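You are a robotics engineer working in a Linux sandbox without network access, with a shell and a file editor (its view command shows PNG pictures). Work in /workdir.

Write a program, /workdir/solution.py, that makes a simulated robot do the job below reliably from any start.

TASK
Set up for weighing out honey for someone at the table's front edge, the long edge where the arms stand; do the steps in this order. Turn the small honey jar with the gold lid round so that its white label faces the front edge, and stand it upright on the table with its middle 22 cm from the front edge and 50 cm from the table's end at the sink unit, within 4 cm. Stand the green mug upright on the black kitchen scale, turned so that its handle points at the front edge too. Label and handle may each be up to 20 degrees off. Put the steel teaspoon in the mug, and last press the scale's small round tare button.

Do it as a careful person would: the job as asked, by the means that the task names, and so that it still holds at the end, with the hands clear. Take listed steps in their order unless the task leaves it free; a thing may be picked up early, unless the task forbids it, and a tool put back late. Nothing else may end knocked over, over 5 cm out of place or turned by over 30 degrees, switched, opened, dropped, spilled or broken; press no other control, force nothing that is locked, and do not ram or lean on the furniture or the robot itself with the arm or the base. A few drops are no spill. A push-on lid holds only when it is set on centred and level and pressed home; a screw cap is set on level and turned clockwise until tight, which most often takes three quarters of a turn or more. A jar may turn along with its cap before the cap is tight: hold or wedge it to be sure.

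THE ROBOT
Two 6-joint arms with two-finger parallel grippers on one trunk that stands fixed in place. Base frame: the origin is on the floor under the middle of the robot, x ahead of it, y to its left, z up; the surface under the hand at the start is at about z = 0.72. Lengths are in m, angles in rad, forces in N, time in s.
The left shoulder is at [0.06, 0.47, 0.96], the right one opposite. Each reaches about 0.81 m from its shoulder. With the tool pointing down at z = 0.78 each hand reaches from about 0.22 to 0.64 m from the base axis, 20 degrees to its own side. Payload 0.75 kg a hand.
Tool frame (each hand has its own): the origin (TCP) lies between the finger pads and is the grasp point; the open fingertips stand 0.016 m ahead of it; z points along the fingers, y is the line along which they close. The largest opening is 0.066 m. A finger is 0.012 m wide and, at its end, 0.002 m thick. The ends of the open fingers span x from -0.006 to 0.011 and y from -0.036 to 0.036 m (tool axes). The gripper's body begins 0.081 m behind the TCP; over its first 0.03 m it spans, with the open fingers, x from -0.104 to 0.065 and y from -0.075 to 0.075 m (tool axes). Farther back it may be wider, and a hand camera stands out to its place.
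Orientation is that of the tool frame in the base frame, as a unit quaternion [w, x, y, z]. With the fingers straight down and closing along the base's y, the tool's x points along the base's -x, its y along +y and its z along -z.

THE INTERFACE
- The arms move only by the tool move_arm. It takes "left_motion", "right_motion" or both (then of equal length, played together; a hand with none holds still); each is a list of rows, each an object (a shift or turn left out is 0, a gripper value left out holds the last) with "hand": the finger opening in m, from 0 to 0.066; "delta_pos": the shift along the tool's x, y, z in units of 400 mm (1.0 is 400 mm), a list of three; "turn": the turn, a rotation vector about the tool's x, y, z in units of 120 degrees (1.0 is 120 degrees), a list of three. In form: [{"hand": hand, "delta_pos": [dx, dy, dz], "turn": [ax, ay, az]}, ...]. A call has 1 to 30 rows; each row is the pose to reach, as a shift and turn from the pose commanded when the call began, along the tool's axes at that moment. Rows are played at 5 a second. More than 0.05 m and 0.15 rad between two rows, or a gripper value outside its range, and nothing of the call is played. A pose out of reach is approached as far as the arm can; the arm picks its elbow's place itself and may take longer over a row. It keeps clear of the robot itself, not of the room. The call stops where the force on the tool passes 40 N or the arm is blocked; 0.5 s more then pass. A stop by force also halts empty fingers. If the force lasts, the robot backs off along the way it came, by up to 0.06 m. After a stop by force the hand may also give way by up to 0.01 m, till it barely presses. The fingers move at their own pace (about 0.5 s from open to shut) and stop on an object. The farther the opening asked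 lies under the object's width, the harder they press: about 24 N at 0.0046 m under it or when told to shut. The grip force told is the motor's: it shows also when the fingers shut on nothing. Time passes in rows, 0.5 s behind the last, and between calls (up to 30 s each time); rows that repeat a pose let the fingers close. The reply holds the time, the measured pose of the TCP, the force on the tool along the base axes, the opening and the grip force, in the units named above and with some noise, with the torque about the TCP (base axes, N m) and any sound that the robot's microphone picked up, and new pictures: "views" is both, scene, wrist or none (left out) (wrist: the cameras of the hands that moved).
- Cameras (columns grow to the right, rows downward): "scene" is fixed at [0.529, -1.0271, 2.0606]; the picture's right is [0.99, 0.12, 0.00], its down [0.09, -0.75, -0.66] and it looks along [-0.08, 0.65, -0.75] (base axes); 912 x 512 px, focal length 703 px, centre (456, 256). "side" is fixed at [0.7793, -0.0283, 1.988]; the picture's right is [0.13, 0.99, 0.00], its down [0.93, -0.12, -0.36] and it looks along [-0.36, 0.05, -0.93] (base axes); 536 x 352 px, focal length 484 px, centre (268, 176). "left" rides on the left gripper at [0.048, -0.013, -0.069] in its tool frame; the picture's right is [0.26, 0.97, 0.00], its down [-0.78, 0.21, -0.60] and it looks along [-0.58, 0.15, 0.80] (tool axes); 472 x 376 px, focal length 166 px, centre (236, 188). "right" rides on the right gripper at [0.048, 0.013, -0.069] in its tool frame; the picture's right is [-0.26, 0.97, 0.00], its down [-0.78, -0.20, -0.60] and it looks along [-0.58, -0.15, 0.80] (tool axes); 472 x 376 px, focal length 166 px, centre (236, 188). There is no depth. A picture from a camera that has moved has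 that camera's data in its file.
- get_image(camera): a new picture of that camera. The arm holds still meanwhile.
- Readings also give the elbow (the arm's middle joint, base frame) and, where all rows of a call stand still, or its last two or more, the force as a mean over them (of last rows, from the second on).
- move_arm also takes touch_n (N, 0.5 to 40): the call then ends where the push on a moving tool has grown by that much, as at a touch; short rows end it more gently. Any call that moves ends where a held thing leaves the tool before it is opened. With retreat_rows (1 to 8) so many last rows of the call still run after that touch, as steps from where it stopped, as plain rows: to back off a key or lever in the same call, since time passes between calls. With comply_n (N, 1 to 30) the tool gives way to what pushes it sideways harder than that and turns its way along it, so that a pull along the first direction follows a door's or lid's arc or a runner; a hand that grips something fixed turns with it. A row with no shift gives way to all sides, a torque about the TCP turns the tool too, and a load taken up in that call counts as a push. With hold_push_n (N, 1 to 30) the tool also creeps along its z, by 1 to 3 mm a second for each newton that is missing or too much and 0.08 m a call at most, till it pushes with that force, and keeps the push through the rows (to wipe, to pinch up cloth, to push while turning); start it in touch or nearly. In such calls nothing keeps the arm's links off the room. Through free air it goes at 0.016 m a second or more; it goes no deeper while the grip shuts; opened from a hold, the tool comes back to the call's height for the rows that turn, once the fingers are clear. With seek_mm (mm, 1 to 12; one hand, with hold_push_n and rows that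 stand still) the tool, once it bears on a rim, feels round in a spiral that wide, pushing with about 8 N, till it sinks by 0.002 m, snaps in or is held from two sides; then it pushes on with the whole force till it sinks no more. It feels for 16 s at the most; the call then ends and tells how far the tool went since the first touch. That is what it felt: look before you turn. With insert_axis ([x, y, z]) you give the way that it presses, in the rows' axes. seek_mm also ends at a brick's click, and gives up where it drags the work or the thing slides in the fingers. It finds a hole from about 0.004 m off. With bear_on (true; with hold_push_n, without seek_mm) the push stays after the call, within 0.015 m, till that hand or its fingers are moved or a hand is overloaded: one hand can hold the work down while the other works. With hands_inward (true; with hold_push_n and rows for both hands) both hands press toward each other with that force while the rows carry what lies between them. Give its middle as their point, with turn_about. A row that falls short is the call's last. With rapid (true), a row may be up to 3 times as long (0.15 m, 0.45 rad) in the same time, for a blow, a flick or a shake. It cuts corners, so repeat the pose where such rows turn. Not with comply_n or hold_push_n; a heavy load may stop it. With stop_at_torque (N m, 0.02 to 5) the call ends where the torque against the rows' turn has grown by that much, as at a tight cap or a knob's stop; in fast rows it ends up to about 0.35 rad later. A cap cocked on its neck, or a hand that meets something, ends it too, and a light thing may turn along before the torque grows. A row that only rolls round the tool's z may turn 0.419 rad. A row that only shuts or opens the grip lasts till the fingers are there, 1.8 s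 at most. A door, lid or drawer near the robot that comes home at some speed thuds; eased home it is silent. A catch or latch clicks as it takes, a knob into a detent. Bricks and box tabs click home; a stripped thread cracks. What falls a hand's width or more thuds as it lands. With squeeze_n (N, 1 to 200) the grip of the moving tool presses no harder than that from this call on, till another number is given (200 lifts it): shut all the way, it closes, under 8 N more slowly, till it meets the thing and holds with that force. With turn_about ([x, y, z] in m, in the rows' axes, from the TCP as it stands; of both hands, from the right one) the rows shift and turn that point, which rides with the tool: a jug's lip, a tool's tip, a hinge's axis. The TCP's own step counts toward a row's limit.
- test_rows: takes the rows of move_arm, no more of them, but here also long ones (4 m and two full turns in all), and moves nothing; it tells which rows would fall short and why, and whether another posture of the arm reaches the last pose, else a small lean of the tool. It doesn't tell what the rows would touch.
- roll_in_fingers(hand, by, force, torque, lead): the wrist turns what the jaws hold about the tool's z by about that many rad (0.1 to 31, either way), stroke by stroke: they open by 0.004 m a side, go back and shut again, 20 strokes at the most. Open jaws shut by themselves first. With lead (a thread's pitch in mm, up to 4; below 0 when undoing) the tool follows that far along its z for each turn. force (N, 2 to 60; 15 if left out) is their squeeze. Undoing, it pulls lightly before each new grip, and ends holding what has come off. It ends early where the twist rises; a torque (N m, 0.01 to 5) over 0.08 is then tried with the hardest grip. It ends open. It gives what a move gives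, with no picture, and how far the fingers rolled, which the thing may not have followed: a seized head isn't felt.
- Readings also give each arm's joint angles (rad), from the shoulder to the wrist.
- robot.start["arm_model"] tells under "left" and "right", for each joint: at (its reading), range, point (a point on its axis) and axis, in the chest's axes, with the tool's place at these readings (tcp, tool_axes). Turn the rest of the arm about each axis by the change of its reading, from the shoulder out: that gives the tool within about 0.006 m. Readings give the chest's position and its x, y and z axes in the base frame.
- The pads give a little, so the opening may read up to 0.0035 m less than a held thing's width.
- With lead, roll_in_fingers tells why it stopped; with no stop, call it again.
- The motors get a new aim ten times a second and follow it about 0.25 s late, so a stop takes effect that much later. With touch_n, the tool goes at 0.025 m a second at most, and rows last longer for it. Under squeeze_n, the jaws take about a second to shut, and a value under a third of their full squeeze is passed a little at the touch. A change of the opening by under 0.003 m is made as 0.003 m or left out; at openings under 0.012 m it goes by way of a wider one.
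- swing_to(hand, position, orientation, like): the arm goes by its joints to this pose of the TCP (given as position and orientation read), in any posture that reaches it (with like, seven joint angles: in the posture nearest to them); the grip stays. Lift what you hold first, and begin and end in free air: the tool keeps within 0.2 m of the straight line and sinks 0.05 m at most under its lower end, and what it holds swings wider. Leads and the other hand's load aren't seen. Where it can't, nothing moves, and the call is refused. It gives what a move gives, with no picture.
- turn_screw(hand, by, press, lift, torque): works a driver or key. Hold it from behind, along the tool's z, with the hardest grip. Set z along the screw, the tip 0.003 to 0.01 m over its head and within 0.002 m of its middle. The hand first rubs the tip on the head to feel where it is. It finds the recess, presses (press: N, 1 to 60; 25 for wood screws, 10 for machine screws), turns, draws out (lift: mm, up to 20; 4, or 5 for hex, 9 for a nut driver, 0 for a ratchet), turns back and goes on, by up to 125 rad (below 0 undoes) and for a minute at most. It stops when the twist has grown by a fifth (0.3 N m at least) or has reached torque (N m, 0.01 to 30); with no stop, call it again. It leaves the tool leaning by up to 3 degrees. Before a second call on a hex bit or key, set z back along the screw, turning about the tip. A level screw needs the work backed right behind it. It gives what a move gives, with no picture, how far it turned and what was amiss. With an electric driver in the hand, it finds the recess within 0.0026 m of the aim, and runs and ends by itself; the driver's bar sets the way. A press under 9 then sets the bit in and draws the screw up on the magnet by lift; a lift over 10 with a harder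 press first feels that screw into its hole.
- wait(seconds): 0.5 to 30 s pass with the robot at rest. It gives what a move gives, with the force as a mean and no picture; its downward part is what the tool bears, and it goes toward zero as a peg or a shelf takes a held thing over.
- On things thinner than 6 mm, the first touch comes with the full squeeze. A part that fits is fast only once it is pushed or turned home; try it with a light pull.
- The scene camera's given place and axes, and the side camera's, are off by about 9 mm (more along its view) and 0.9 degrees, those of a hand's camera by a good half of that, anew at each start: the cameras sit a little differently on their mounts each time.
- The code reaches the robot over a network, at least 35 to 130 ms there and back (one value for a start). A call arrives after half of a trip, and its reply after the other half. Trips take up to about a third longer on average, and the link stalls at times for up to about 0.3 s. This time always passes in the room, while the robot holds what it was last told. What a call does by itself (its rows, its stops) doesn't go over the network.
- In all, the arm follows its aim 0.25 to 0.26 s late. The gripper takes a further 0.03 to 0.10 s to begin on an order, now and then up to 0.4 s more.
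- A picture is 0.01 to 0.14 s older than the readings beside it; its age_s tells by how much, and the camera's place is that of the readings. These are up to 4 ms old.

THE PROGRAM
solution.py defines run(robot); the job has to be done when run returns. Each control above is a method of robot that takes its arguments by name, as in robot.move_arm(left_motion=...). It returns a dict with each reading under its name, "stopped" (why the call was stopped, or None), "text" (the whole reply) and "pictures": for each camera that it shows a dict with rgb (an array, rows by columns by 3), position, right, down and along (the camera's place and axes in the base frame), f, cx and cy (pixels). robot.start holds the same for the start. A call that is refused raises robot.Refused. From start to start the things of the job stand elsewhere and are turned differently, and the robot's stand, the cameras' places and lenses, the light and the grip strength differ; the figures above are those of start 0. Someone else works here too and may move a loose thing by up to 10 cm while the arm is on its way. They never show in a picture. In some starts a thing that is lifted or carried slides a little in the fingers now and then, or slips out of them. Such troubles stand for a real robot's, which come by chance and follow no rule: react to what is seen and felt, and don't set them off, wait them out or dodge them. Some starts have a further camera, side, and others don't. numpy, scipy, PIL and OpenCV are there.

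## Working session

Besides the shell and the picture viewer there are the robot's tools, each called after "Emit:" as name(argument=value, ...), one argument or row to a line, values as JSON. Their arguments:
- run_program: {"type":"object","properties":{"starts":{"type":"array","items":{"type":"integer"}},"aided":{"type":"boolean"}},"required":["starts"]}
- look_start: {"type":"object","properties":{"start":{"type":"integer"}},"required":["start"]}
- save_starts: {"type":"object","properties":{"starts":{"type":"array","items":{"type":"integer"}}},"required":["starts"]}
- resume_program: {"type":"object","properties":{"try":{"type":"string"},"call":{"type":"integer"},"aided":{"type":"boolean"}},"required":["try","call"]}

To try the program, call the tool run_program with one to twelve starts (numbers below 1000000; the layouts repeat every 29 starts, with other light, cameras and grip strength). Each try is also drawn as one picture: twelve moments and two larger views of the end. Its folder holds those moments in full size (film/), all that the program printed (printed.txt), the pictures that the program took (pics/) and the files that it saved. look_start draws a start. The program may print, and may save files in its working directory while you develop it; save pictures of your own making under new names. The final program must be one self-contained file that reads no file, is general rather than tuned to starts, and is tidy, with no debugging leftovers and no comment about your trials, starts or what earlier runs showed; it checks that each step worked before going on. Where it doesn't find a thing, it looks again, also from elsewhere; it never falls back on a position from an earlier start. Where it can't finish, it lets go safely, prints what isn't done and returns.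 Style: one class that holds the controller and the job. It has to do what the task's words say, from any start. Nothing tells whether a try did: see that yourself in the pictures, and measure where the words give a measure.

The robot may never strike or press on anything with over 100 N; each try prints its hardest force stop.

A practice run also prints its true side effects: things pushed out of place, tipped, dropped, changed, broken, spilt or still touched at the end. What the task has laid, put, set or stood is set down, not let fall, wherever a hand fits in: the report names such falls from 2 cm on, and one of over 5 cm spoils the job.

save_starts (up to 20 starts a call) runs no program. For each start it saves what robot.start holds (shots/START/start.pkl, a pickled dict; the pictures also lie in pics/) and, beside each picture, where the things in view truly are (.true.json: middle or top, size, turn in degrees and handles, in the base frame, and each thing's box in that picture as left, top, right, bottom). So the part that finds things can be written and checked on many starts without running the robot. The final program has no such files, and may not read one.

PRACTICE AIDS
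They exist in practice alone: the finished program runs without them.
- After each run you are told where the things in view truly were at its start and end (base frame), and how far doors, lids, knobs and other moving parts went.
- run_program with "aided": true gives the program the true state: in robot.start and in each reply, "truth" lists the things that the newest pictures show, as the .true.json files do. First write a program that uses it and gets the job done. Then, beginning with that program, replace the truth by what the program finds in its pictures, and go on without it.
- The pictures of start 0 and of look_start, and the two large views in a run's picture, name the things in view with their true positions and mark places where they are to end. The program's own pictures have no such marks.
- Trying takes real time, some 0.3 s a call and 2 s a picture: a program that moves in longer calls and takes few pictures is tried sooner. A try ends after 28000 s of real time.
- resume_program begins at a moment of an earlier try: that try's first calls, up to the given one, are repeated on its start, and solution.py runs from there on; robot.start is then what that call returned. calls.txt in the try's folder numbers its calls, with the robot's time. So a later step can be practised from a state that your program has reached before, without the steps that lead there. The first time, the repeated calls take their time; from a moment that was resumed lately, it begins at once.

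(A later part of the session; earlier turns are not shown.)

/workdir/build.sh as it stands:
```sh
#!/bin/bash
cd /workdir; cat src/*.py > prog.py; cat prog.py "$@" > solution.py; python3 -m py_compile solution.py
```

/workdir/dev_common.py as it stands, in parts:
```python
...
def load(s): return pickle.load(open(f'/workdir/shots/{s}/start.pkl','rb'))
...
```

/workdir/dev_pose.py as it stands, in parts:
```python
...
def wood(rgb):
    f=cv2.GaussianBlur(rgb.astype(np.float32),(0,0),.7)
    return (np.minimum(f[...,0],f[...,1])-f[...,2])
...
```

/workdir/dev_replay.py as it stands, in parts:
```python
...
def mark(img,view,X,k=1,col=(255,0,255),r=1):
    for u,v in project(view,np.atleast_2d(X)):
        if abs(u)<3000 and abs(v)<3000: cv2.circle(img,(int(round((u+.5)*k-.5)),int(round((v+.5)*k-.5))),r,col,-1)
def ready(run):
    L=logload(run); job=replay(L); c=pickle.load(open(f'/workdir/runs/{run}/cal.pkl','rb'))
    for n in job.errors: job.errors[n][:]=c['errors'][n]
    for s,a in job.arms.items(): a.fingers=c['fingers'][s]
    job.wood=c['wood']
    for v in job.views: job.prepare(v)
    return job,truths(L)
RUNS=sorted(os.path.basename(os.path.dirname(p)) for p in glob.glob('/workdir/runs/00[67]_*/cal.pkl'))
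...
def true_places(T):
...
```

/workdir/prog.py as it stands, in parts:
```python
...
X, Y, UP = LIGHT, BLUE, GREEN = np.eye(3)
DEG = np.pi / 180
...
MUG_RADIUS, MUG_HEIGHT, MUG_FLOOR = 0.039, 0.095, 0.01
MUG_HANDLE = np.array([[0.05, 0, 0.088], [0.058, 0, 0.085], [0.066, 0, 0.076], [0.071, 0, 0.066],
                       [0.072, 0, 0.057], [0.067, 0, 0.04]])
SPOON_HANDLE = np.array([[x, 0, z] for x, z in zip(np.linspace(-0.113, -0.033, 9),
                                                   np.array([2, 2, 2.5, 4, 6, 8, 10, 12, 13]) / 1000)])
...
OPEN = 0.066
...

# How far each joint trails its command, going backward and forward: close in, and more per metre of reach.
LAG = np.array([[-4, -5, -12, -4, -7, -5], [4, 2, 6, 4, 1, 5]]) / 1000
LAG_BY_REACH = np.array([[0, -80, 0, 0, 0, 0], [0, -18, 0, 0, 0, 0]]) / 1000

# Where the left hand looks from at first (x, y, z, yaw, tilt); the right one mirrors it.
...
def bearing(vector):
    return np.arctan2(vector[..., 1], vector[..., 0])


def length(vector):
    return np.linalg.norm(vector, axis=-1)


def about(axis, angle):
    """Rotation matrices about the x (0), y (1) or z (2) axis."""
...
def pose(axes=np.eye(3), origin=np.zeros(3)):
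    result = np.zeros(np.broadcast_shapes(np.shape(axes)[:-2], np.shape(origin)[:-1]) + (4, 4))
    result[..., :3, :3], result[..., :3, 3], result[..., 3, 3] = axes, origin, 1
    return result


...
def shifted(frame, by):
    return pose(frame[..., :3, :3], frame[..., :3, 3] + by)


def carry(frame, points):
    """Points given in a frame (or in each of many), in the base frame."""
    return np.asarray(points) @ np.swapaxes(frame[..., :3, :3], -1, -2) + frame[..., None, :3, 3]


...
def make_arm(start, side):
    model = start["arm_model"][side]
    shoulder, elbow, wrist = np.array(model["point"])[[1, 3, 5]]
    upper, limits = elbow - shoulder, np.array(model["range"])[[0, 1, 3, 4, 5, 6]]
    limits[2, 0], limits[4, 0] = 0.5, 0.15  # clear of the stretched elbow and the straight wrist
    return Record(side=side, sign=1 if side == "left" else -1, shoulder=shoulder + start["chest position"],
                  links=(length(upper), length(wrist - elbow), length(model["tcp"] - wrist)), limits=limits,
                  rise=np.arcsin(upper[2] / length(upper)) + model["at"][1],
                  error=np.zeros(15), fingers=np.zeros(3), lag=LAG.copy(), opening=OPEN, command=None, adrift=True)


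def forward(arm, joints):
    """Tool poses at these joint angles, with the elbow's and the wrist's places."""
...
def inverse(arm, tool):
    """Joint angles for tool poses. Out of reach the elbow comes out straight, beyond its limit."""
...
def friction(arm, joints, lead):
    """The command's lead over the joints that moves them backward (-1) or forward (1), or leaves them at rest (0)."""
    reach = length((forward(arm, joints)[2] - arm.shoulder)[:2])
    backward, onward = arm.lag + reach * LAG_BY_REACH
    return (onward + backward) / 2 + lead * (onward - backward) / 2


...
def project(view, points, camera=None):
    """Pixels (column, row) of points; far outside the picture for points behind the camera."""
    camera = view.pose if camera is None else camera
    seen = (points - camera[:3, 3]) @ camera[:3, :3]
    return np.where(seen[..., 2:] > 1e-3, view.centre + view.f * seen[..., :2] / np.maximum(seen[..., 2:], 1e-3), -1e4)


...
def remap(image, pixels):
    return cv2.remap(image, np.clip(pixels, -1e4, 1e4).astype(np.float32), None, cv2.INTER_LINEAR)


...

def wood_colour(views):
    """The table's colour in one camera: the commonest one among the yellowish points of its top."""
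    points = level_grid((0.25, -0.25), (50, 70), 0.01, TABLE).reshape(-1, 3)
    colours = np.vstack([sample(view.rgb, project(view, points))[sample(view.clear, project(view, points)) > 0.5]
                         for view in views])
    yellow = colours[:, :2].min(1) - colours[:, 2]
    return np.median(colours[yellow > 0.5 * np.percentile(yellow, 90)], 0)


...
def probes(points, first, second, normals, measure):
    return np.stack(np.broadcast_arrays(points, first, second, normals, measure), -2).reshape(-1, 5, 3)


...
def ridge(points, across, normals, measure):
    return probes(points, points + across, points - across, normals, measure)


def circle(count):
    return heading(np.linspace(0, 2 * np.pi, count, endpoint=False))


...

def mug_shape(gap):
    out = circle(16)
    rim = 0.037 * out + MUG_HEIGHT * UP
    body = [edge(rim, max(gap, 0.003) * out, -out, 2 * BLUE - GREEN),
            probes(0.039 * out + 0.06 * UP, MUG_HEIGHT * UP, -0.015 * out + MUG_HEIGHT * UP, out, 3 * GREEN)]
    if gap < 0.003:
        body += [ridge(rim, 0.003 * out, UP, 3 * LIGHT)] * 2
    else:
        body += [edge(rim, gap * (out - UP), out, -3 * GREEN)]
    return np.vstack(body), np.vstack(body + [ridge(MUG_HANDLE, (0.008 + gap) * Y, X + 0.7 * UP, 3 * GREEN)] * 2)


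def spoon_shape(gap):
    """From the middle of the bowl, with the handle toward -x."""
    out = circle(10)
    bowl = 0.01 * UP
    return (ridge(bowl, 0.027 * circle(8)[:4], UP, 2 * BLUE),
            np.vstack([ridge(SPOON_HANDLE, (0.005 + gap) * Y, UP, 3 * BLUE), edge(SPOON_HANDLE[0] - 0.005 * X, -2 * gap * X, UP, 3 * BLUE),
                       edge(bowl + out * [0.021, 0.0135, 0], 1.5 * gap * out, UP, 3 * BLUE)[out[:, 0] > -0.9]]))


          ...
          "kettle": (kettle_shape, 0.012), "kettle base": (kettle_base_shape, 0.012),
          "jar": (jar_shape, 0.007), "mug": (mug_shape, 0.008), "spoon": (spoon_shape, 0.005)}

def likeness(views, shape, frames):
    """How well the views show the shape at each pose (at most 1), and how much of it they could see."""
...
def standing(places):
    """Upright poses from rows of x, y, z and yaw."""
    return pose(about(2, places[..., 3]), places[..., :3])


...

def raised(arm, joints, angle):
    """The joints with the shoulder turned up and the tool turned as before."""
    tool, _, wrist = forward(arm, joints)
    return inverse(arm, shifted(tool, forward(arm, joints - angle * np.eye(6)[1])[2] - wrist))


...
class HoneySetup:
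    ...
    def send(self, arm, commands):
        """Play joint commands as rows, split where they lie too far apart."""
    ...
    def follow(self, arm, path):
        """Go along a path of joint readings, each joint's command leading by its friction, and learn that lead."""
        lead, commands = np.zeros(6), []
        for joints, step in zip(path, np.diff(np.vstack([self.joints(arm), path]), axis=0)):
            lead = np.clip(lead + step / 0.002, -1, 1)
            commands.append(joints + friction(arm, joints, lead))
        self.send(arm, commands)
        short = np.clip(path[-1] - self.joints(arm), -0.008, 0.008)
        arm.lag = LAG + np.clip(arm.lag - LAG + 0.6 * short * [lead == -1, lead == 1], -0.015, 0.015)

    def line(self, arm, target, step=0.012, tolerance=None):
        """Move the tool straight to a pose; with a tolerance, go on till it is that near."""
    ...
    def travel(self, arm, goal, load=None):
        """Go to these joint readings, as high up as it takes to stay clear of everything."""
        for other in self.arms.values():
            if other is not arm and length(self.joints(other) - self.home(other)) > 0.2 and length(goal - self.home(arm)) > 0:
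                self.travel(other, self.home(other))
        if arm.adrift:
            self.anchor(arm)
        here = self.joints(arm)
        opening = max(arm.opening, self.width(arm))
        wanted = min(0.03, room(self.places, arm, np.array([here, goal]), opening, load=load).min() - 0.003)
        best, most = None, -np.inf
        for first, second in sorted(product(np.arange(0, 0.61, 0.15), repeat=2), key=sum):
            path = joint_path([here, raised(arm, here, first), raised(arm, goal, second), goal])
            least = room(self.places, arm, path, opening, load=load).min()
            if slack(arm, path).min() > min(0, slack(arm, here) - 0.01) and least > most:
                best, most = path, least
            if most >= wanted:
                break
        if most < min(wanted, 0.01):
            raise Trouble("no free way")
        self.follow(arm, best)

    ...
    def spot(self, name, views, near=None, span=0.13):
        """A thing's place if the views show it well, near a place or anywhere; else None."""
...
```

View /workdir/v/mugs.png

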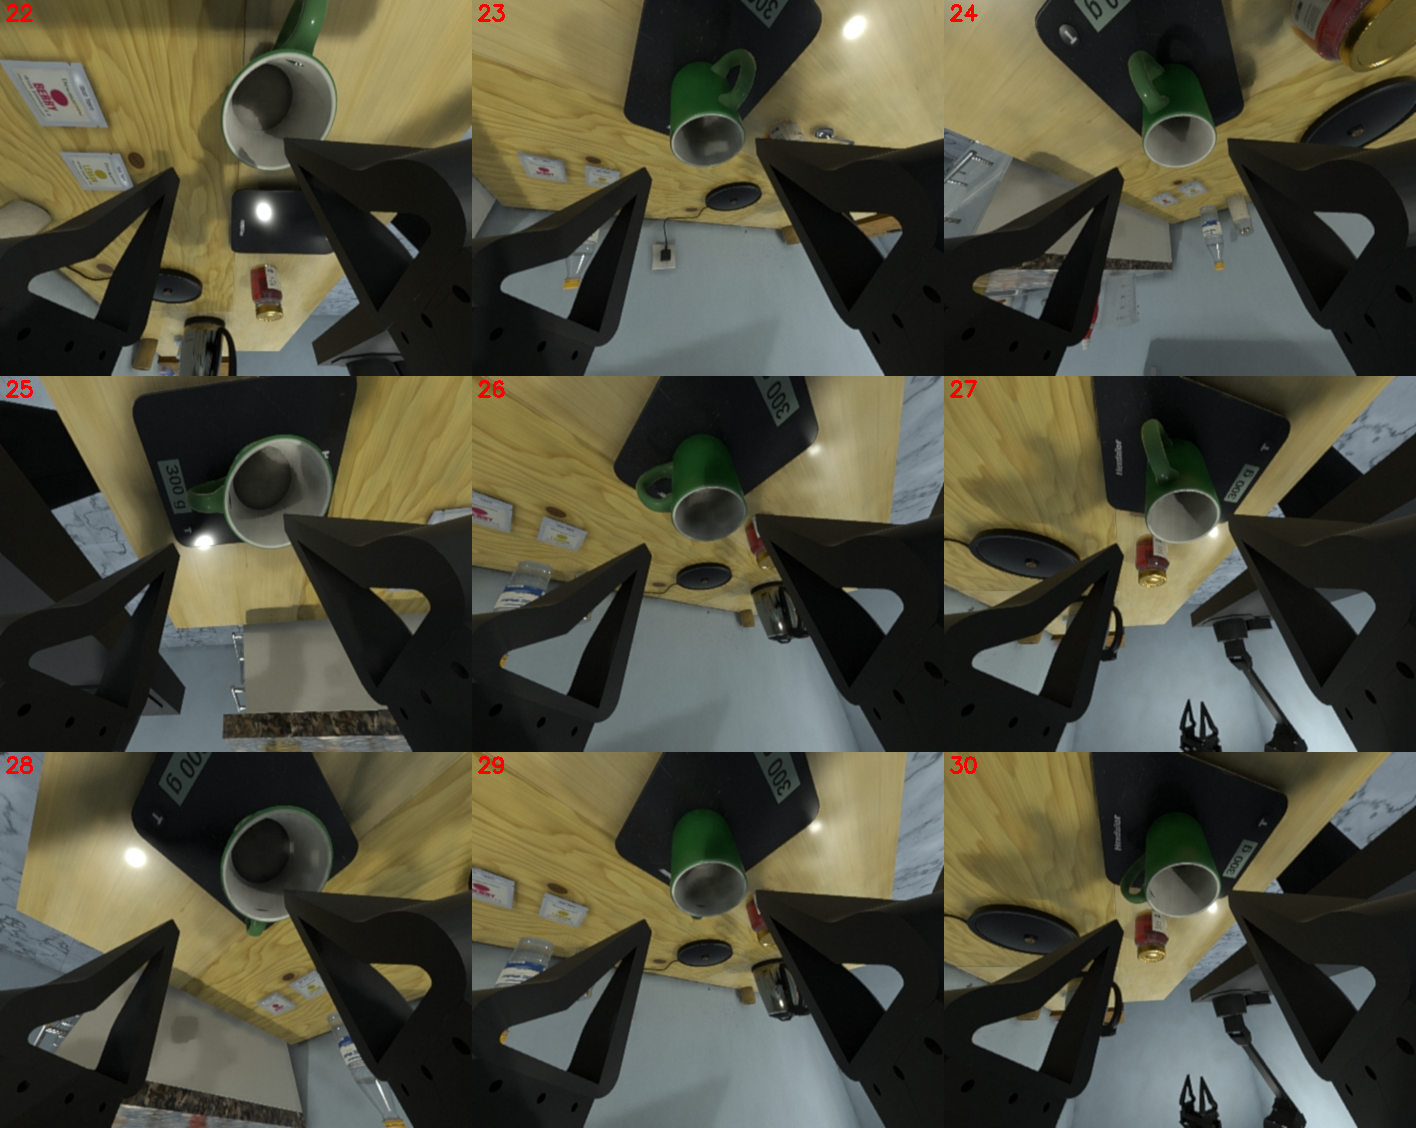

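```bash
cd /workdir
python3 - <<'EOF'
import re
def sub(f,a,b,n=1):
    s=open(f).read(); assert s.count(a)>=1,(f,a); open(f,'w').write(s.replace(a,b) if n==0 else s.replace(a,b,n))
sub('src/a_head.py','''# How far each joint trails its command, going backward and forward: close in, and more per metre of reach.
LAG = np.array([[-4, -5, -12, -4, -7, -5], [4, 2, 6, 4, 1, 5]]) / 1000
LAG_BY_REACH = np.array([[0, -80, 0, 0, 0, 0], [0, -18, 0, 0, 0, 0]]) / 1000
''','''# How far each joint trails its command, going backward and forward: close in, per m of reach, and per kg m of load.
LAG = np.array([[-4, -5, -12, -4, -7, -5], [4, 2, 6, 4, 1, 5]]) / 1000
LAG_BY_REACH = np.array([[0, -80, 0, 0, 0, 0], [0, -18, 0, 0, 0, 0]]) / 1000
LAG_BY_LOAD = np.array([[0, -103, -80, 0, 0, 0], [0, -39, -25, 0, 0, 0]]) / 1000
''')
sub('src/b_geometry.py','''    reach = length((forward(arm, joints)[2] - arm.shoulder)[:2])
    backward, onward = arm.lag + reach * LAG_BY_REACH
''','''    tool, elbow, wrist = forward(arm, joints)
    levers = np.zeros(6)
    levers[1:3] = length((tool[:3, 3] - [arm.shoulder, elbow])[:, :2])
    backward, onward = LAG + arm.trim + length((wrist - arm.shoulder)[:2]) * LAG_BY_REACH + arm.load * levers * LAG_BY_LOAD
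''')
sub('src/b_geometry.py','lag=LAG.copy(), opening=OPEN,','trim=np.zeros((2, 6)), load=0.0, opening=OPEN,')
sub('src/e_plan.py','''def raised(arm, joints, angle):
    """The joints with the shoulder turned up and the tool turned as before."""
    tool, _, wrist = forward(arm, joints)
    return inverse(arm, shifted(tool, forward(arm, joints - angle * np.eye(6)[1])[2] - wrist))
''','''def bent(arm, joints, shoulder, elbow=0.0):
    """The joints with shoulder and elbow bent down by these angles, and the tool turned as before."""
    tool, _, wrist = forward(arm, joints)
    return inverse(arm, shifted(tool, forward(arm, joints + [0, shoulder, elbow, 0, 0, 0])[2] - wrist))


def in_stairs(arm, path):
    """The path after its first point, with shoulder and elbow taking turns where the arm is stretched.

    If they slid against each other there, their friction would read as a collision.
    """
    corners = []
    for before, after in zip(path, path[1:]):
        step = (after - before)[1:3]
        if step.min() < -0.001 and step.max() > 0.001 and after[2] < 0.9 + 0.7 * arm.load:
            parts = int(-(step * [0.57, 0.3]).min() / 0.012) + 1
            rise = np.minimum(step / parts, 0) - 0.003
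            for low, high in zip(np.linspace(before, after, parts + 1), np.linspace(before, after, parts + 1)[1:]):
                corners += [bent(arm, low, *rise)] * 2 + [high] * 2
        else:
            corners.append(after)
    return np.array(corners)
''')
sub('src/f_control.py','''        lead, commands = np.zeros(6), []
        for joints, step in zip(path, np.diff(np.vstack([self.joints(arm), path]), axis=0)):
            lead = np.clip(lead + step / 0.002, -1, 1)
            commands.append(joints + friction(arm, joints, lead))
        self.send(arm, commands)
        short = np.clip(path[-1] - self.joints(arm), -0.008, 0.008)
        arm.lag = LAG + np.clip(arm.lag - LAG + 0.6 * short * [lead == -1, lead == 1], -0.015, 0.015)
''','''        lead, commands = np.zeros(6), []
        path = in_stairs(arm, np.vstack([self.joints(arm), path]))
        for joints, step in zip(path, np.diff(np.vstack([self.joints(arm), path]), axis=0)):
            lead = np.clip(lead + step / 0.0015, -1, 1)
            commands.append(joints + friction(arm, joints, lead))
        self.send(arm, commands)
        short, most = np.clip(path[-1] - self.joints(arm), -0.012, 0.012), 0.015 + 0.04 * arm.load
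        arm.trim = np.clip(arm.trim + 0.6 * short * [lead == -1, lead == 1], -most, most)
''')
sub('src/f_control.py','raised(arm, here, first), raised(arm, goal, second)','bent(arm, here, -first), bent(arm, goal, -second)')
sub('src/d_find.py','''    return np.vstack(body), np.vstack(body + [ridge(MUG_HANDLE, (0.008 + gap) * Y, X + 0.7 * UP, 3 * GREEN)] * 2)
''','''    return np.vstack(body), None
''')
s=open('src/d_find.py').read()
s+='''

def handle_direction(views, place):
    """Where the mug's handle points, judged beside the mug's body only, and how wide the range is that the views leave."""
    body = place[:3] + np.vstack([MUG_RADIUS * circle(16) + z * UP for z in (0, MUG_HEIGHT)])
    out = circle(180)
    scores = likeness([without(view, body) for view in views], ridge(MUG_HANDLE, 0.012 * Y, UP, 2 * GREEN),
                      pose(about(2, bearing(out)), place[:3]))[0]
    good = out[scores > scores.max() - 0.12] if scores.max() > 0.3 else out
    return bearing(good.sum(0)), len(good) * 2 * np.pi / len(out)
'''
open('src/d_find.py','w').write(s)
sub('src/c_views.py','''def wood_colour(views):''','''def without(view, hull):
    """The view with everything blanked out that lies before or behind these points' hull."""
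    clear, pixels = view.clear.copy(), project(view, hull)
    if np.abs(pixels).max() < 5000:
        cv2.fillConvexPoly(clear, cv2.convexHull(np.int32(pixels.round())), 0)
    return Record(**{**vars(view), "layers": np.dstack([view.layers[..., :3], clear])})


def wood_colour(views):''')
EOF
./build.sh devrun.py; cat > t18.py <<'EOF'
from dev_replay import *
import prog
np.set_printoptions(precision=1,suppress=True,linewidth=190)
def hs(views,place):
    body = place[:3] + np.vstack([MUG_RADIUS * circle(16) + z * UP for z in (0, MUG_HEIGHT)]); out=circle(180)
    sc=likeness([without(view, body) for view in views], ridge(MUG_HANDLE, 0.012 * Y, UP, 2 * GREEN),pose(about(2, bearing(out)), place[:3]))[0]
    k=sc.argmax(); far=out@out[k]<.9
    return '%.2f/%.2f'%(sc.max(),sc[far].max())
for run in RUNS+['008_start4']:
    job,T=ready(run); P=true_places(T); V=[v for v in job.views if 'stack' not in v.info or 'survey ' in v.info['stack']]
    f=job.spot('mug',V); print(run,(f.place-P['mug'])[:2]*1e3,'%.2f'%f.score,np.degrees(handle_direction(V,f.place)),'true %.0f'%np.degrees(P['mug'][3]),hs(V,f.place))
job.places['scale']=job.spot('scale',V).place
for ids in ([22],[23,24],[25],[26,27],[28],[29,30],[31],[32,33],[34]):
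    W=[job.views[i] for i in ids]; f=job.spot('mug',W,W[0].info['places']['mug'])
    tr=[t for t in W[-1].info['truth'] if t['name']=='mug']
    print(ids,f.place[:3]*1e3,'%.2f'%f.score,np.degrees(handle_direction(W,f.place)),hs(W,f.place))
EOF
python3 t18.py
```

```text
006_start0 [-3.5  0.9] 0.40 [179. 360.] true -18 0.29/-0.00
006_start3 [ 5.3 -3.7] 0.44 [179. 360.] true -142 0.11/-0.00
006_start4 [-5.4 -0.5] 0.42 [-104.    6.] true -104 0.36/-0.00
006_start6 [ 3.3 -1.5] 0.41 [179. 360.] true -6 0.19/0.01
006_start8 [-1.8  2.8] 0.34 [112.   6.] true 112 0.53/0.01
006_start9 [4.5 1. ] 0.42 [179. 360.] true 162 0.21/0.01
007_start11 [-0.4 -2.3] 0.34 [179. 360.] true -107 0.17/0.00
008_start4 [-5.  -0.1] 0.39 [-104.    6.] true -104 0.37/-0.00
[22] [ 474.5 -254.2  720. ] 0.30 [179. 360.] 0.20/0.01
[23, 24] [416.6 -50.4 738. ] 0.65 [179. 360.] 0.19/0.01
[25] [422.9 -20.5 738. ] 0.21 [179. 360.] 0.10/0.02
[26, 27] [415.3 -51.6 738. ] 0.59 [179. 360.] 0.25/0.03
[28] [415.9 -51.7 738. ] 0.20 [-54.   6.] 0.54/0.03
[29, 30] [414.6 -53.3 738. ] 0.59 [179. 360.] 0.21/0.03
[31] [410.9 -72.4 738. ] 0.26 [179. 360.] 0.12/0.04
[32, 33] [415.1 -54.  738. ] 0.68 [179. 360.] 0.17/0.04
[34] [446.6  69.9 720. ] 0.34 [179. 360.] 0.05/0.02
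```

```bash
cd /workdir && cat > t19.py <<'EOF'
from dev_replay import *
job,T=ready('008_start4')
pl={22:[.4745,-.2542,.72,-104*DEG],23:[.4166,-.0504,.738,np.pi],24:[.4166,-.0504,.738,np.pi],25:[.4166,-.0504,.738,np.pi],26:[.4153,-.0516,.738,-50*DEG],27:[.4153,-.0516,.738,-50*DEG]}
ims=[]
for i,p in pl.items():
    v=job.views[i]; F=standing(np.array(p)); c=project(v,carry(F,[[0,0,.07]]))[0].round().astype(int)
    im=cv2.resize(np.uint8(np.clip(v.rgb*1.4,0,255)),None,fx=3,fy=3,interpolation=cv2.INTER_CUBIC)
    mark(im,v,carry(F,MUG_HANDLE),3,(255,0,255),2); mark(im,v,carry(F,MUG_HANDLE+.012*Y),3,(0,0,255),2); mark(im,v,carry(F,MUG_HANDLE-.012*Y),3,(0,0,255),2)
    mark(im,v,carry(F,.037*circle(16)+.095*UP),3,(255,0,0),2)
    im=cv2.copyMakeBorder(im,300,300,300,300,0); ims.append(im[c[1]*3+60:c[1]*3+540,c[0]*3+60:c[0]*3+540])
    print(i,remap(v.layers,project(v,carry(F,MUG_HANDLE))[None])[0,:,:3].round(2).tolist())
cv2.imwrite('v/mugs.png',np.vstack([np.hstack(ims[:3]),np.hstack(ims[3:])])[...,::-1])
EOF
python3 t19.py
```

```text
22 [[-0.3400000035762787, 0.30000001192092896, 0.44999998807907104], [-0.36000001430511475, 0.2800000011920929, 0.4699999988079071], [0.0, 0.0, 0.0], [0.0, 0.0, 0.0], [0.0, 0.0, 0.0], [-1.409999966621399, 0.07999999821186066, 0.3700000047683716]]
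23 [[-0.7799999713897705, 0.28999999165534973, 0.5], [-1.0, 0.30000001192092896, 0.5099999904632568], [-1.1299999952316284, 0.25999999046325684, 0.49000000953674316], [-1.1399999856948853, 0.18000000715255737, 0.44999998807907104], [-1.059999942779541, 0.17000000178813934, 0.4300000071525574], [-1.0499999523162842, 0.18000000715255737, 0.5099999904632568]]
24 [[-0.6200000047683716, 0.27000001072883606, 0.47999998927116394], [0.05000000074505806, 0.47999998927116394, 0.27000001072883606], [-0.6200000047683716, 0.27000001072883606, 0.47999998927116394], [-0.699999988079071, 0.25, 0.47999998927116394], [-0.75, 0.23000000417232513, 0.4399999976158142], [-1.0199999809265137, 0.1899999976158142, 0.4399999976158142]]
25 [[-0.6399999856948853, 0.3199999928474426, 0.4399999976158142], [-0.9300000071525574, 0.30000001192092896, 0.5], [-1.1399999856948853, 0.3199999928474426, 0.47999998927116394], [-1.149999976158142, 0.30000001192092896, 0.4300000071525574], [-1.1699999570846558, 0.25, 0.44999998807907104], [-0.7300000190734863, 0.3100000023841858, 0.25999999046325684]]
26 [[-0.07999999821186066, 0.07000000029802322, 0.05000000074505806], [-0.1599999964237213, 0.07000000029802322, 0.10000000149011612], [-0.47999998927116394, 0.12999999523162842, 0.27000001072883606], [-0.5899999737739563, 0.1899999976158142, 0.38999998569488525], [-0.6600000262260437, 0.20000000298023224, 0.44999998807907104], [-1.399999976158142, 0.15000000596046448, 0.44999998807907104]]
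27 [[-1.0, 0.23999999463558197, 0.44999998807907104], [-0.7900000214576721, 0.30000001192092896, 0.4399999976158142], [-0.9300000071525574, 0.23999999463558197, 0.38999998569488525], [-0.8500000238418579, 0.07000000029802322, 0.28999999165534973], [-0.7900000214576721, 0.019999999552965164, 0.2800000011920929], [-0.8399999737739563, 0.07999999821186066, 0.3799999952316284]]
```

View /workdir/v/mugs.png

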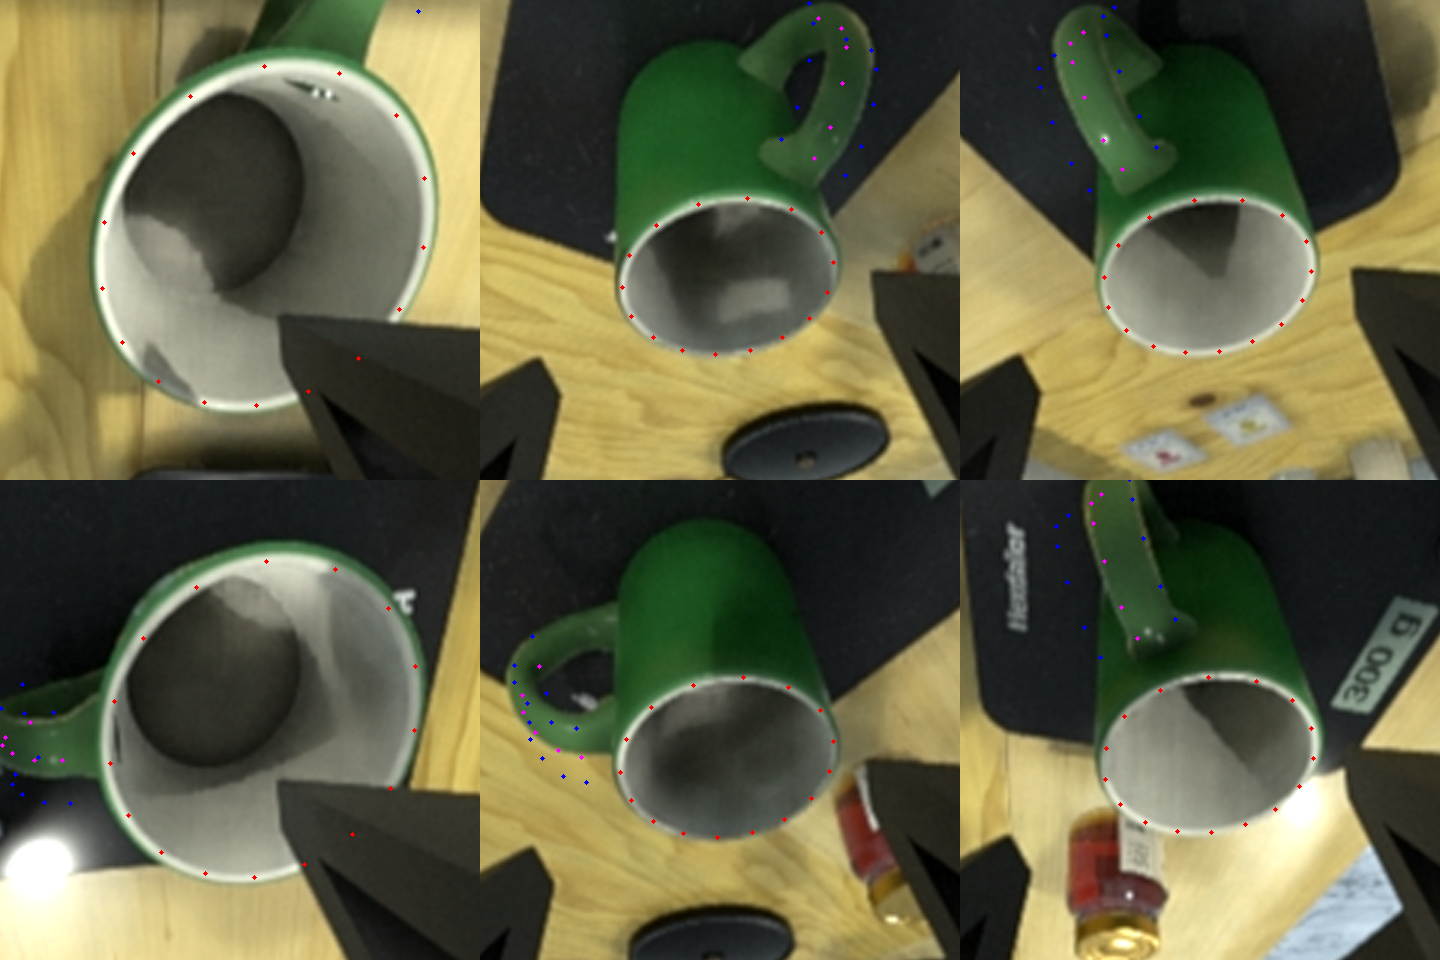

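```bash
cd /workdir && cat > t20.py <<'EOF'
from dev_replay import *
acc=[]
def carve(views,p):
    r,z=np.meshgrid(np.arange(.03,.09,.001),np.arange(.1,0,-.001)); P=np.stack([r,0*r,z],-1)
    F=standing(np.array(p)); body=p[:3] + np.vstack([MUG_RADIUS * circle(16) + z * UP for z in (0, MUG_HEIGHT)])
    t=s=0
    for v in views:
        val=remap(without(v,body).layers,project(v,carry(F,P.reshape(-1,3)).reshape(P.shape))); w=val[...,3]*min(v.f/length(v.pose[:3,3]-p[:3])/600,1)**2
        t=t+w*np.tanh(8*(val[...,2]-.25)); s=s+w
    return t/(s+.05)
for run in RUNS:
    job,T=ready(run); P=true_places(T); f=job.spot('mug',job.views); p=f.place; p[3]=P['mug'][3]; acc.append(carve(job.views,p))
job,T=ready('008_start4'); acc.append(carve([job.views[i] for i in (23,24,25)],np.array([.4166,-.0504,.738,np.pi])))
acc.append(np.mean(acc,0))
im=cv2.resize(np.uint8(127+127*np.hstack(acc)),None,fx=3,fy=3,interpolation=cv2.INTER_NEAREST); cv2.imwrite('v/carve.png',im)
m=acc[-1]
for z in range(90,14,-6): print(z,30+m[100-z].argmax(),'%.2f'%m[100-z].max())
for r in range(44,74,4): print('r',r,100-m[:45,r-30].argmax(),55-m[45:,r-30].argmax())
EOF
python3 t20.py
```

```text
90 48 0.57
84 46 0.81
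78 60 0.85
72 66 0.77
66 69 0.73
60 70 0.70
54 70 0.66
48 68 0.64
42 65 0.63
36 62 0.66
30 56 0.69
24 46 0.76
18 44 0.78
r 44 79 18
r 48 79 22
r 52 81 25
r 56 81 28
r 60 79 33
r 64 75 39
r 68 69 48
r 72 58 55
```

View /workdir/v/carve.png

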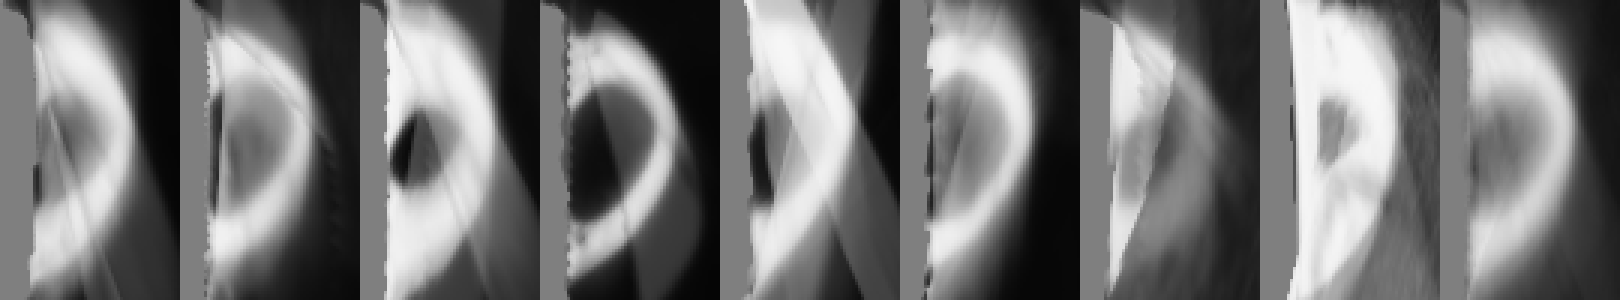

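```bash
cd /workdir && cat > ed.py <<'EOF'
def sub(f,a,b):
    f='/workdir/src/'+f+'.py'; s=open(f).read(); assert s.count(a)==1,(f,s.count(a),a); open(f,'w').write(s.replace(a,b))
def between(f,a,b,new):
    f='/workdir/src/'+f+'.py'; s=open(f).read(); assert s.count(a)==1,(f,s.count(a),a); i=s.index(a); j=s.index(b,i+len(a)) if b else len(s); open(f,'w').write(s[:i]+new+s[j:])
EOF
python3 - <<'EOF'
from ed import *
between('a_head','MUG_HANDLE =','SPOON_HANDLE','''MUG_HANDLE = np.array([[48, 0, 81], [56, 0, 80], [64, 0, 74], [69, 0, 64], [69, 0, 52], [64, 0, 40], [56, 0, 30]]) / 1000
''')
between('d_find','def mug_shape','def spoon_shape','''def mug_shape(gap):
    out = circle(24)
    rim, far = 0.036 * out + MUG_HEIGHT * UP, (0.002 + 1.3 * gap) * out
    return np.vstack([probes(rim, rim + far, rim + 1.5 * far, UP, LIGHT + 2 * BLUE - GREEN),
                      ridge(rim, far, UP, 2 * LIGHT),
                      probes(MUG_RADIUS * out + 0.06 * UP, rim, -rim * [1, 1, -1], out, 3 * GREEN)]), None


''')
sub('d_find','"mug": (mug_shape, 0.008)','"mug": (mug_shape, 0.004)')
between('d_find','def handle_direction',None,'''def handle_direction(views, place):
    """Where the mug's handle points, judged beside the mug's body only, and how wide the range is that the views leave."""
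    body = place[:3] + np.vstack([MUG_RADIUS * circle(16) + z * UP for z in (0, MUG_HEIGHT)])
    out = circle(180)
    handles = carry(pose(about(2, bearing(out)), place[:3]), MUG_HANDLE)
    green, seen = np.zeros((2, len(out)))
    for view in views:
        values = remap(without(view, body).layers, project(view, handles))
        weight = values[..., 3] * min(view.f / length(view.pose[:3, 3] - place[:3]) / 600, 1) ** 2
        green += (weight * np.tanh(8 * (values[..., :3] @ GREEN - 0.25))).mean(1)
        seen += weight.mean(1)
    fit = green / (seen + 0.05)
    good = out[fit > fit.max() - 0.35] if fit.max() > 0.25 else out
    return bearing(good.sum(0)), len(good) * 2 * np.pi / len(out), fit
''')
EOF
./build.sh devrun.py; cat > t18.py <<'EOF'
from dev_replay import *
import prog
np.set_printoptions(precision=1,suppress=True,linewidth=190)
def hs(views,place):
    a,d,sc=handle_direction(views,place); out=circle(180)
    k=sc.argmax(); far=out@out[k]<.85
    return 'yaw %.0f doubt %.0f %.2f/%.2f'%(a/DEG,d/DEG,sc.max(),sc[far].max())
for run in RUNS+['008_start4']:
    job,T=ready(run); P=true_places(T); V=[v for v in job.views if 'stack' not in v.info or 'survey ' in v.info['stack']]
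    t0=time.time(); f=job.spot('mug',V); print(run,(f.place-P['mug'])[:2]*1e3,'%.2f'%f.score,'true %.0f'%np.degrees(P['mug'][3]),hs(V,f.place),'%.1fs'%(time.time()-t0))
job.places['scale']=job.spot('scale',V).place
for ids in ([22],[23,24],[25],[26,27],[28],[29,30],[31],[32,33],[34]):
    W=[job.views[i] for i in ids]; f=job.spot('mug',W,W[0].info['places']['mug'])
    print(ids,f.place[:3]*1e3,'%.2f seen %.2f'%(f.score,f.seen),hs(W,f.place))
EOF
python3 t18.py
```

```text
006_start0 [-3.4  0.7] 0.47 true -18 yaw -18 doubt 10 0.81/-0.88 2.4s
006_start3 [ 5.7 -3. ] 0.49 true -142 yaw -141 doubt 12 0.65/-0.67 2.4s
006_start4 [-5.4 -0.4] 0.55 true -104 yaw -103 doubt 12 0.84/-0.84 2.3s
006_start6 [ 3.9 -0.6] 0.41 true -6 yaw -6 doubt 10 0.71/-0.50 2.4s
006_start8 [-1.5  2.8] 0.44 true 112 yaw 112 doubt 10 0.88/-0.76 2.3s
006_start9 [4.7 1.3] 0.49 true 162 yaw 163 doubt 12 0.79/-0.74 2.3s
007_start11 [-0.8 -2.5] 0.48 true -107 yaw 179 doubt 360 0.25/-0.77 2.4s
008_start4 [-4.8 -0.4] 0.48 true -104 yaw -104 doubt 10 0.83/-0.83 2.4s
[22] [ 474.5 -254.1  720. ] 0.49 seen 0.56 yaw -105 doubt 12 0.88/0.00
[23, 24] [416.1 -50.2 738. ] 0.57 seen 1.55 yaw 178 doubt 18 0.92/-0.47
[25] [415.4 -50.3 738. ] 0.61 seen 0.56 yaw 179 doubt 16 0.86/0.00
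[26, 27] [415.1 -52.4 738. ] 0.43 seen 1.51 yaw -55 doubt 16 0.88/-0.29
[28] [415.2 -52.3 738. ] 0.66 seen 0.56 yaw -53 doubt 12 0.85/0.00
[29, 30] [414.3 -54.  738. ] 0.45 seen 1.51 yaw 30 doubt 10 0.83/-0.19
[31] [414.8 -54.4 738. ] 0.65 seen 0.56 yaw 179 doubt 360 0.00/0.00
[32, 33] [414.4 -53.9 738. ] 0.59 seen 1.55 yaw 30 doubt 14 0.84/-0.43
[34] [414.1 -53.7 738. ] 0.68 seen 0.55 yaw 32 doubt 14 0.89/0.37
```

```bash
cd /workdir && cat > t21.py <<'EOF'
from dev_replay import *
np.set_printoptions(precision=2,suppress=True,linewidth=190)
job,T=ready('007_start11'); P=true_places(T); p=job.spot('mug',job.views).place; p[3]=P['mug'][3]
ims=[]
for i,v in enumerate(job.views):
    F=standing(p); val=remap(v.layers,project(v,carry(F,MUG_HANDLE))[None])[0]
    if val[:,3].max()>0:
        print(i,v.name,val[:,2],val[:,0].mean().round(2),job.wood[v.name])
        c=project(v,carry(F,[[0,0,.07]]))[0].round().astype(int)
        im=cv2.resize(np.uint8(np.clip(v.rgb*1.2,0,255)),None,fx=3,fy=3,interpolation=cv2.INTER_CUBIC)
        mark(im,v,carry(F,MUG_HANDLE),3,(255,0,255),1)
        im=cv2.copyMakeBorder(im,300,300,300,300,0); ims.append(im[c[1]*3+150:c[1]*3+450,c[0]*3+150:c[0]*3+450])
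ims=[i for i in ims if i.shape[:2]==(300,300)]
while len(ims)%5: ims.append(0*ims[0])
cv2.imwrite('v/mugs.png',np.vstack([np.hstack(ims[k:k+5]) for k in range(0,len(ims),5)])[...,::-1])
EOF
python3 t21.py
```

```text
1 left [0.12 0.12 0.13 0.15 0.29 0.77 0.79] -0.52 [121.   112.53  70.64]
7 right [0.43 0.4  0.44 0.38 0.33 0.36 0.35] -1.02 [144.68 131.37  80.51]
8 right [0.49 0.39 0.42 0.39 0.37 0.38 0.4 ] -0.99 [144.68 131.37  80.51]
11 right [0.23 0.39 0.41 0.41 0.42 0.41 0.45] -1.01 [144.68 131.37  80.51]
12 right [0.14 0.31 0.33 0.29 0.12 0.11 0.11] -0.33 [144.68 131.37  80.51]
14 scene [0.1  0.13 0.13 0.13 0.1  0.12 0.12] -0.77 [120.91 112.03  70.87]
15 side [0.18 0.41 0.41 0.4  0.29 0.12 0.11] -0.73 [118.92 107.25  66.09]
```

View /workdir/v/mugs.png

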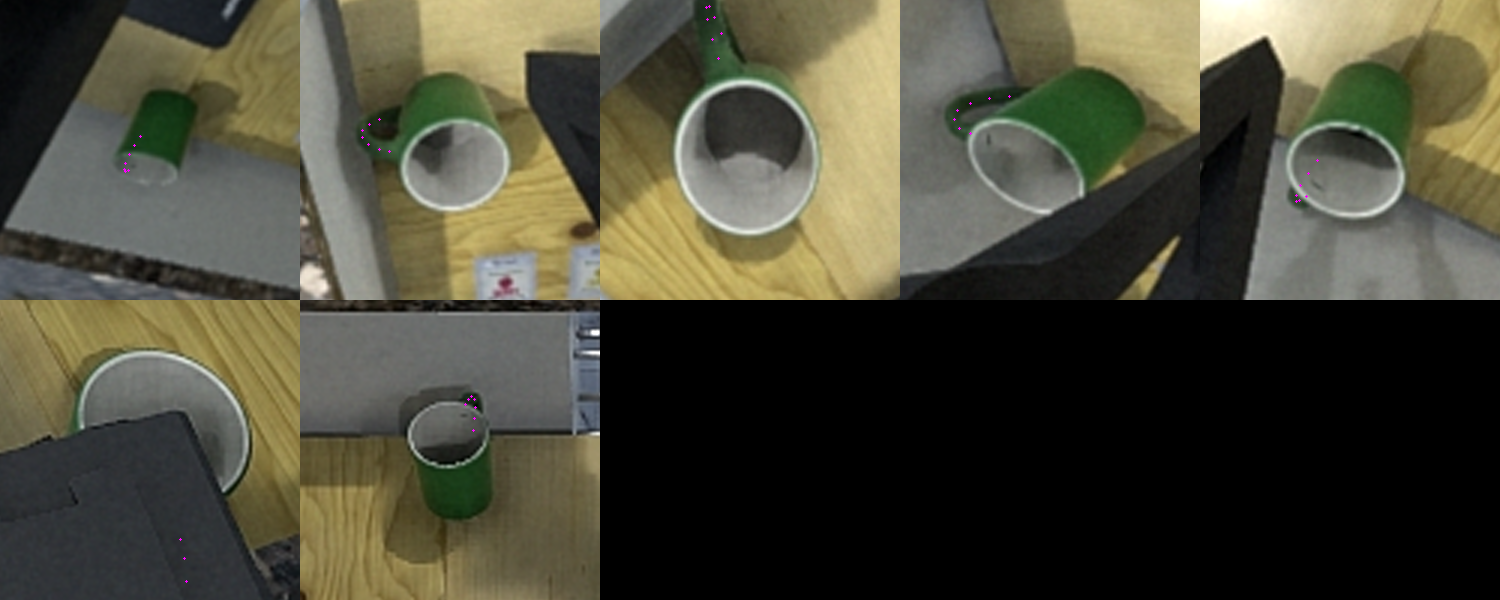

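```bash
cd /workdir && cat > t20.py <<'EOF'
from dev_replay import *
acc=[];top=[]
def carve(views,p,P):
    F=standing(np.array(p)); t=s=0
    for v in views:
        val=remap(v.layers,project(v,carry(F,P.reshape(-1,3)).reshape(P.shape))); w=val[...,3]*min(v.f/length(v.pose[:3,3]-p[:3])/600,1)**1
        t=t+w*np.tanh(2*(-val[...,0]-.9)); s=s+w
    return t/(s+.05)
r,z=np.meshgrid(np.arange(-.15,.2,.002),np.arange(.26,0,-.002)); P1=np.stack([r,0*r,z],-1)
for run in RUNS:
    job,T=ready(run); f=job.spot('kettle',job.views); p=f.place; p[3]=-145*DEG; acc.append(carve(job.views,p,P1))
im=cv2.resize(np.uint8(127+127*np.hstack([np.mean(acc,0),acc[0]])),None,fx=4,fy=4,interpolation=cv2.INTER_NEAREST)
for k in range(0,700,100): cv2.line(im,(k,0),(k,520),255,1)
for k in range(20,520,100): cv2.line(im,(0,k),(700,k),255,1)
cv2.imwrite('v/carve.png',im)
EOF
python3 t20.py
```

```text
(no output)
```

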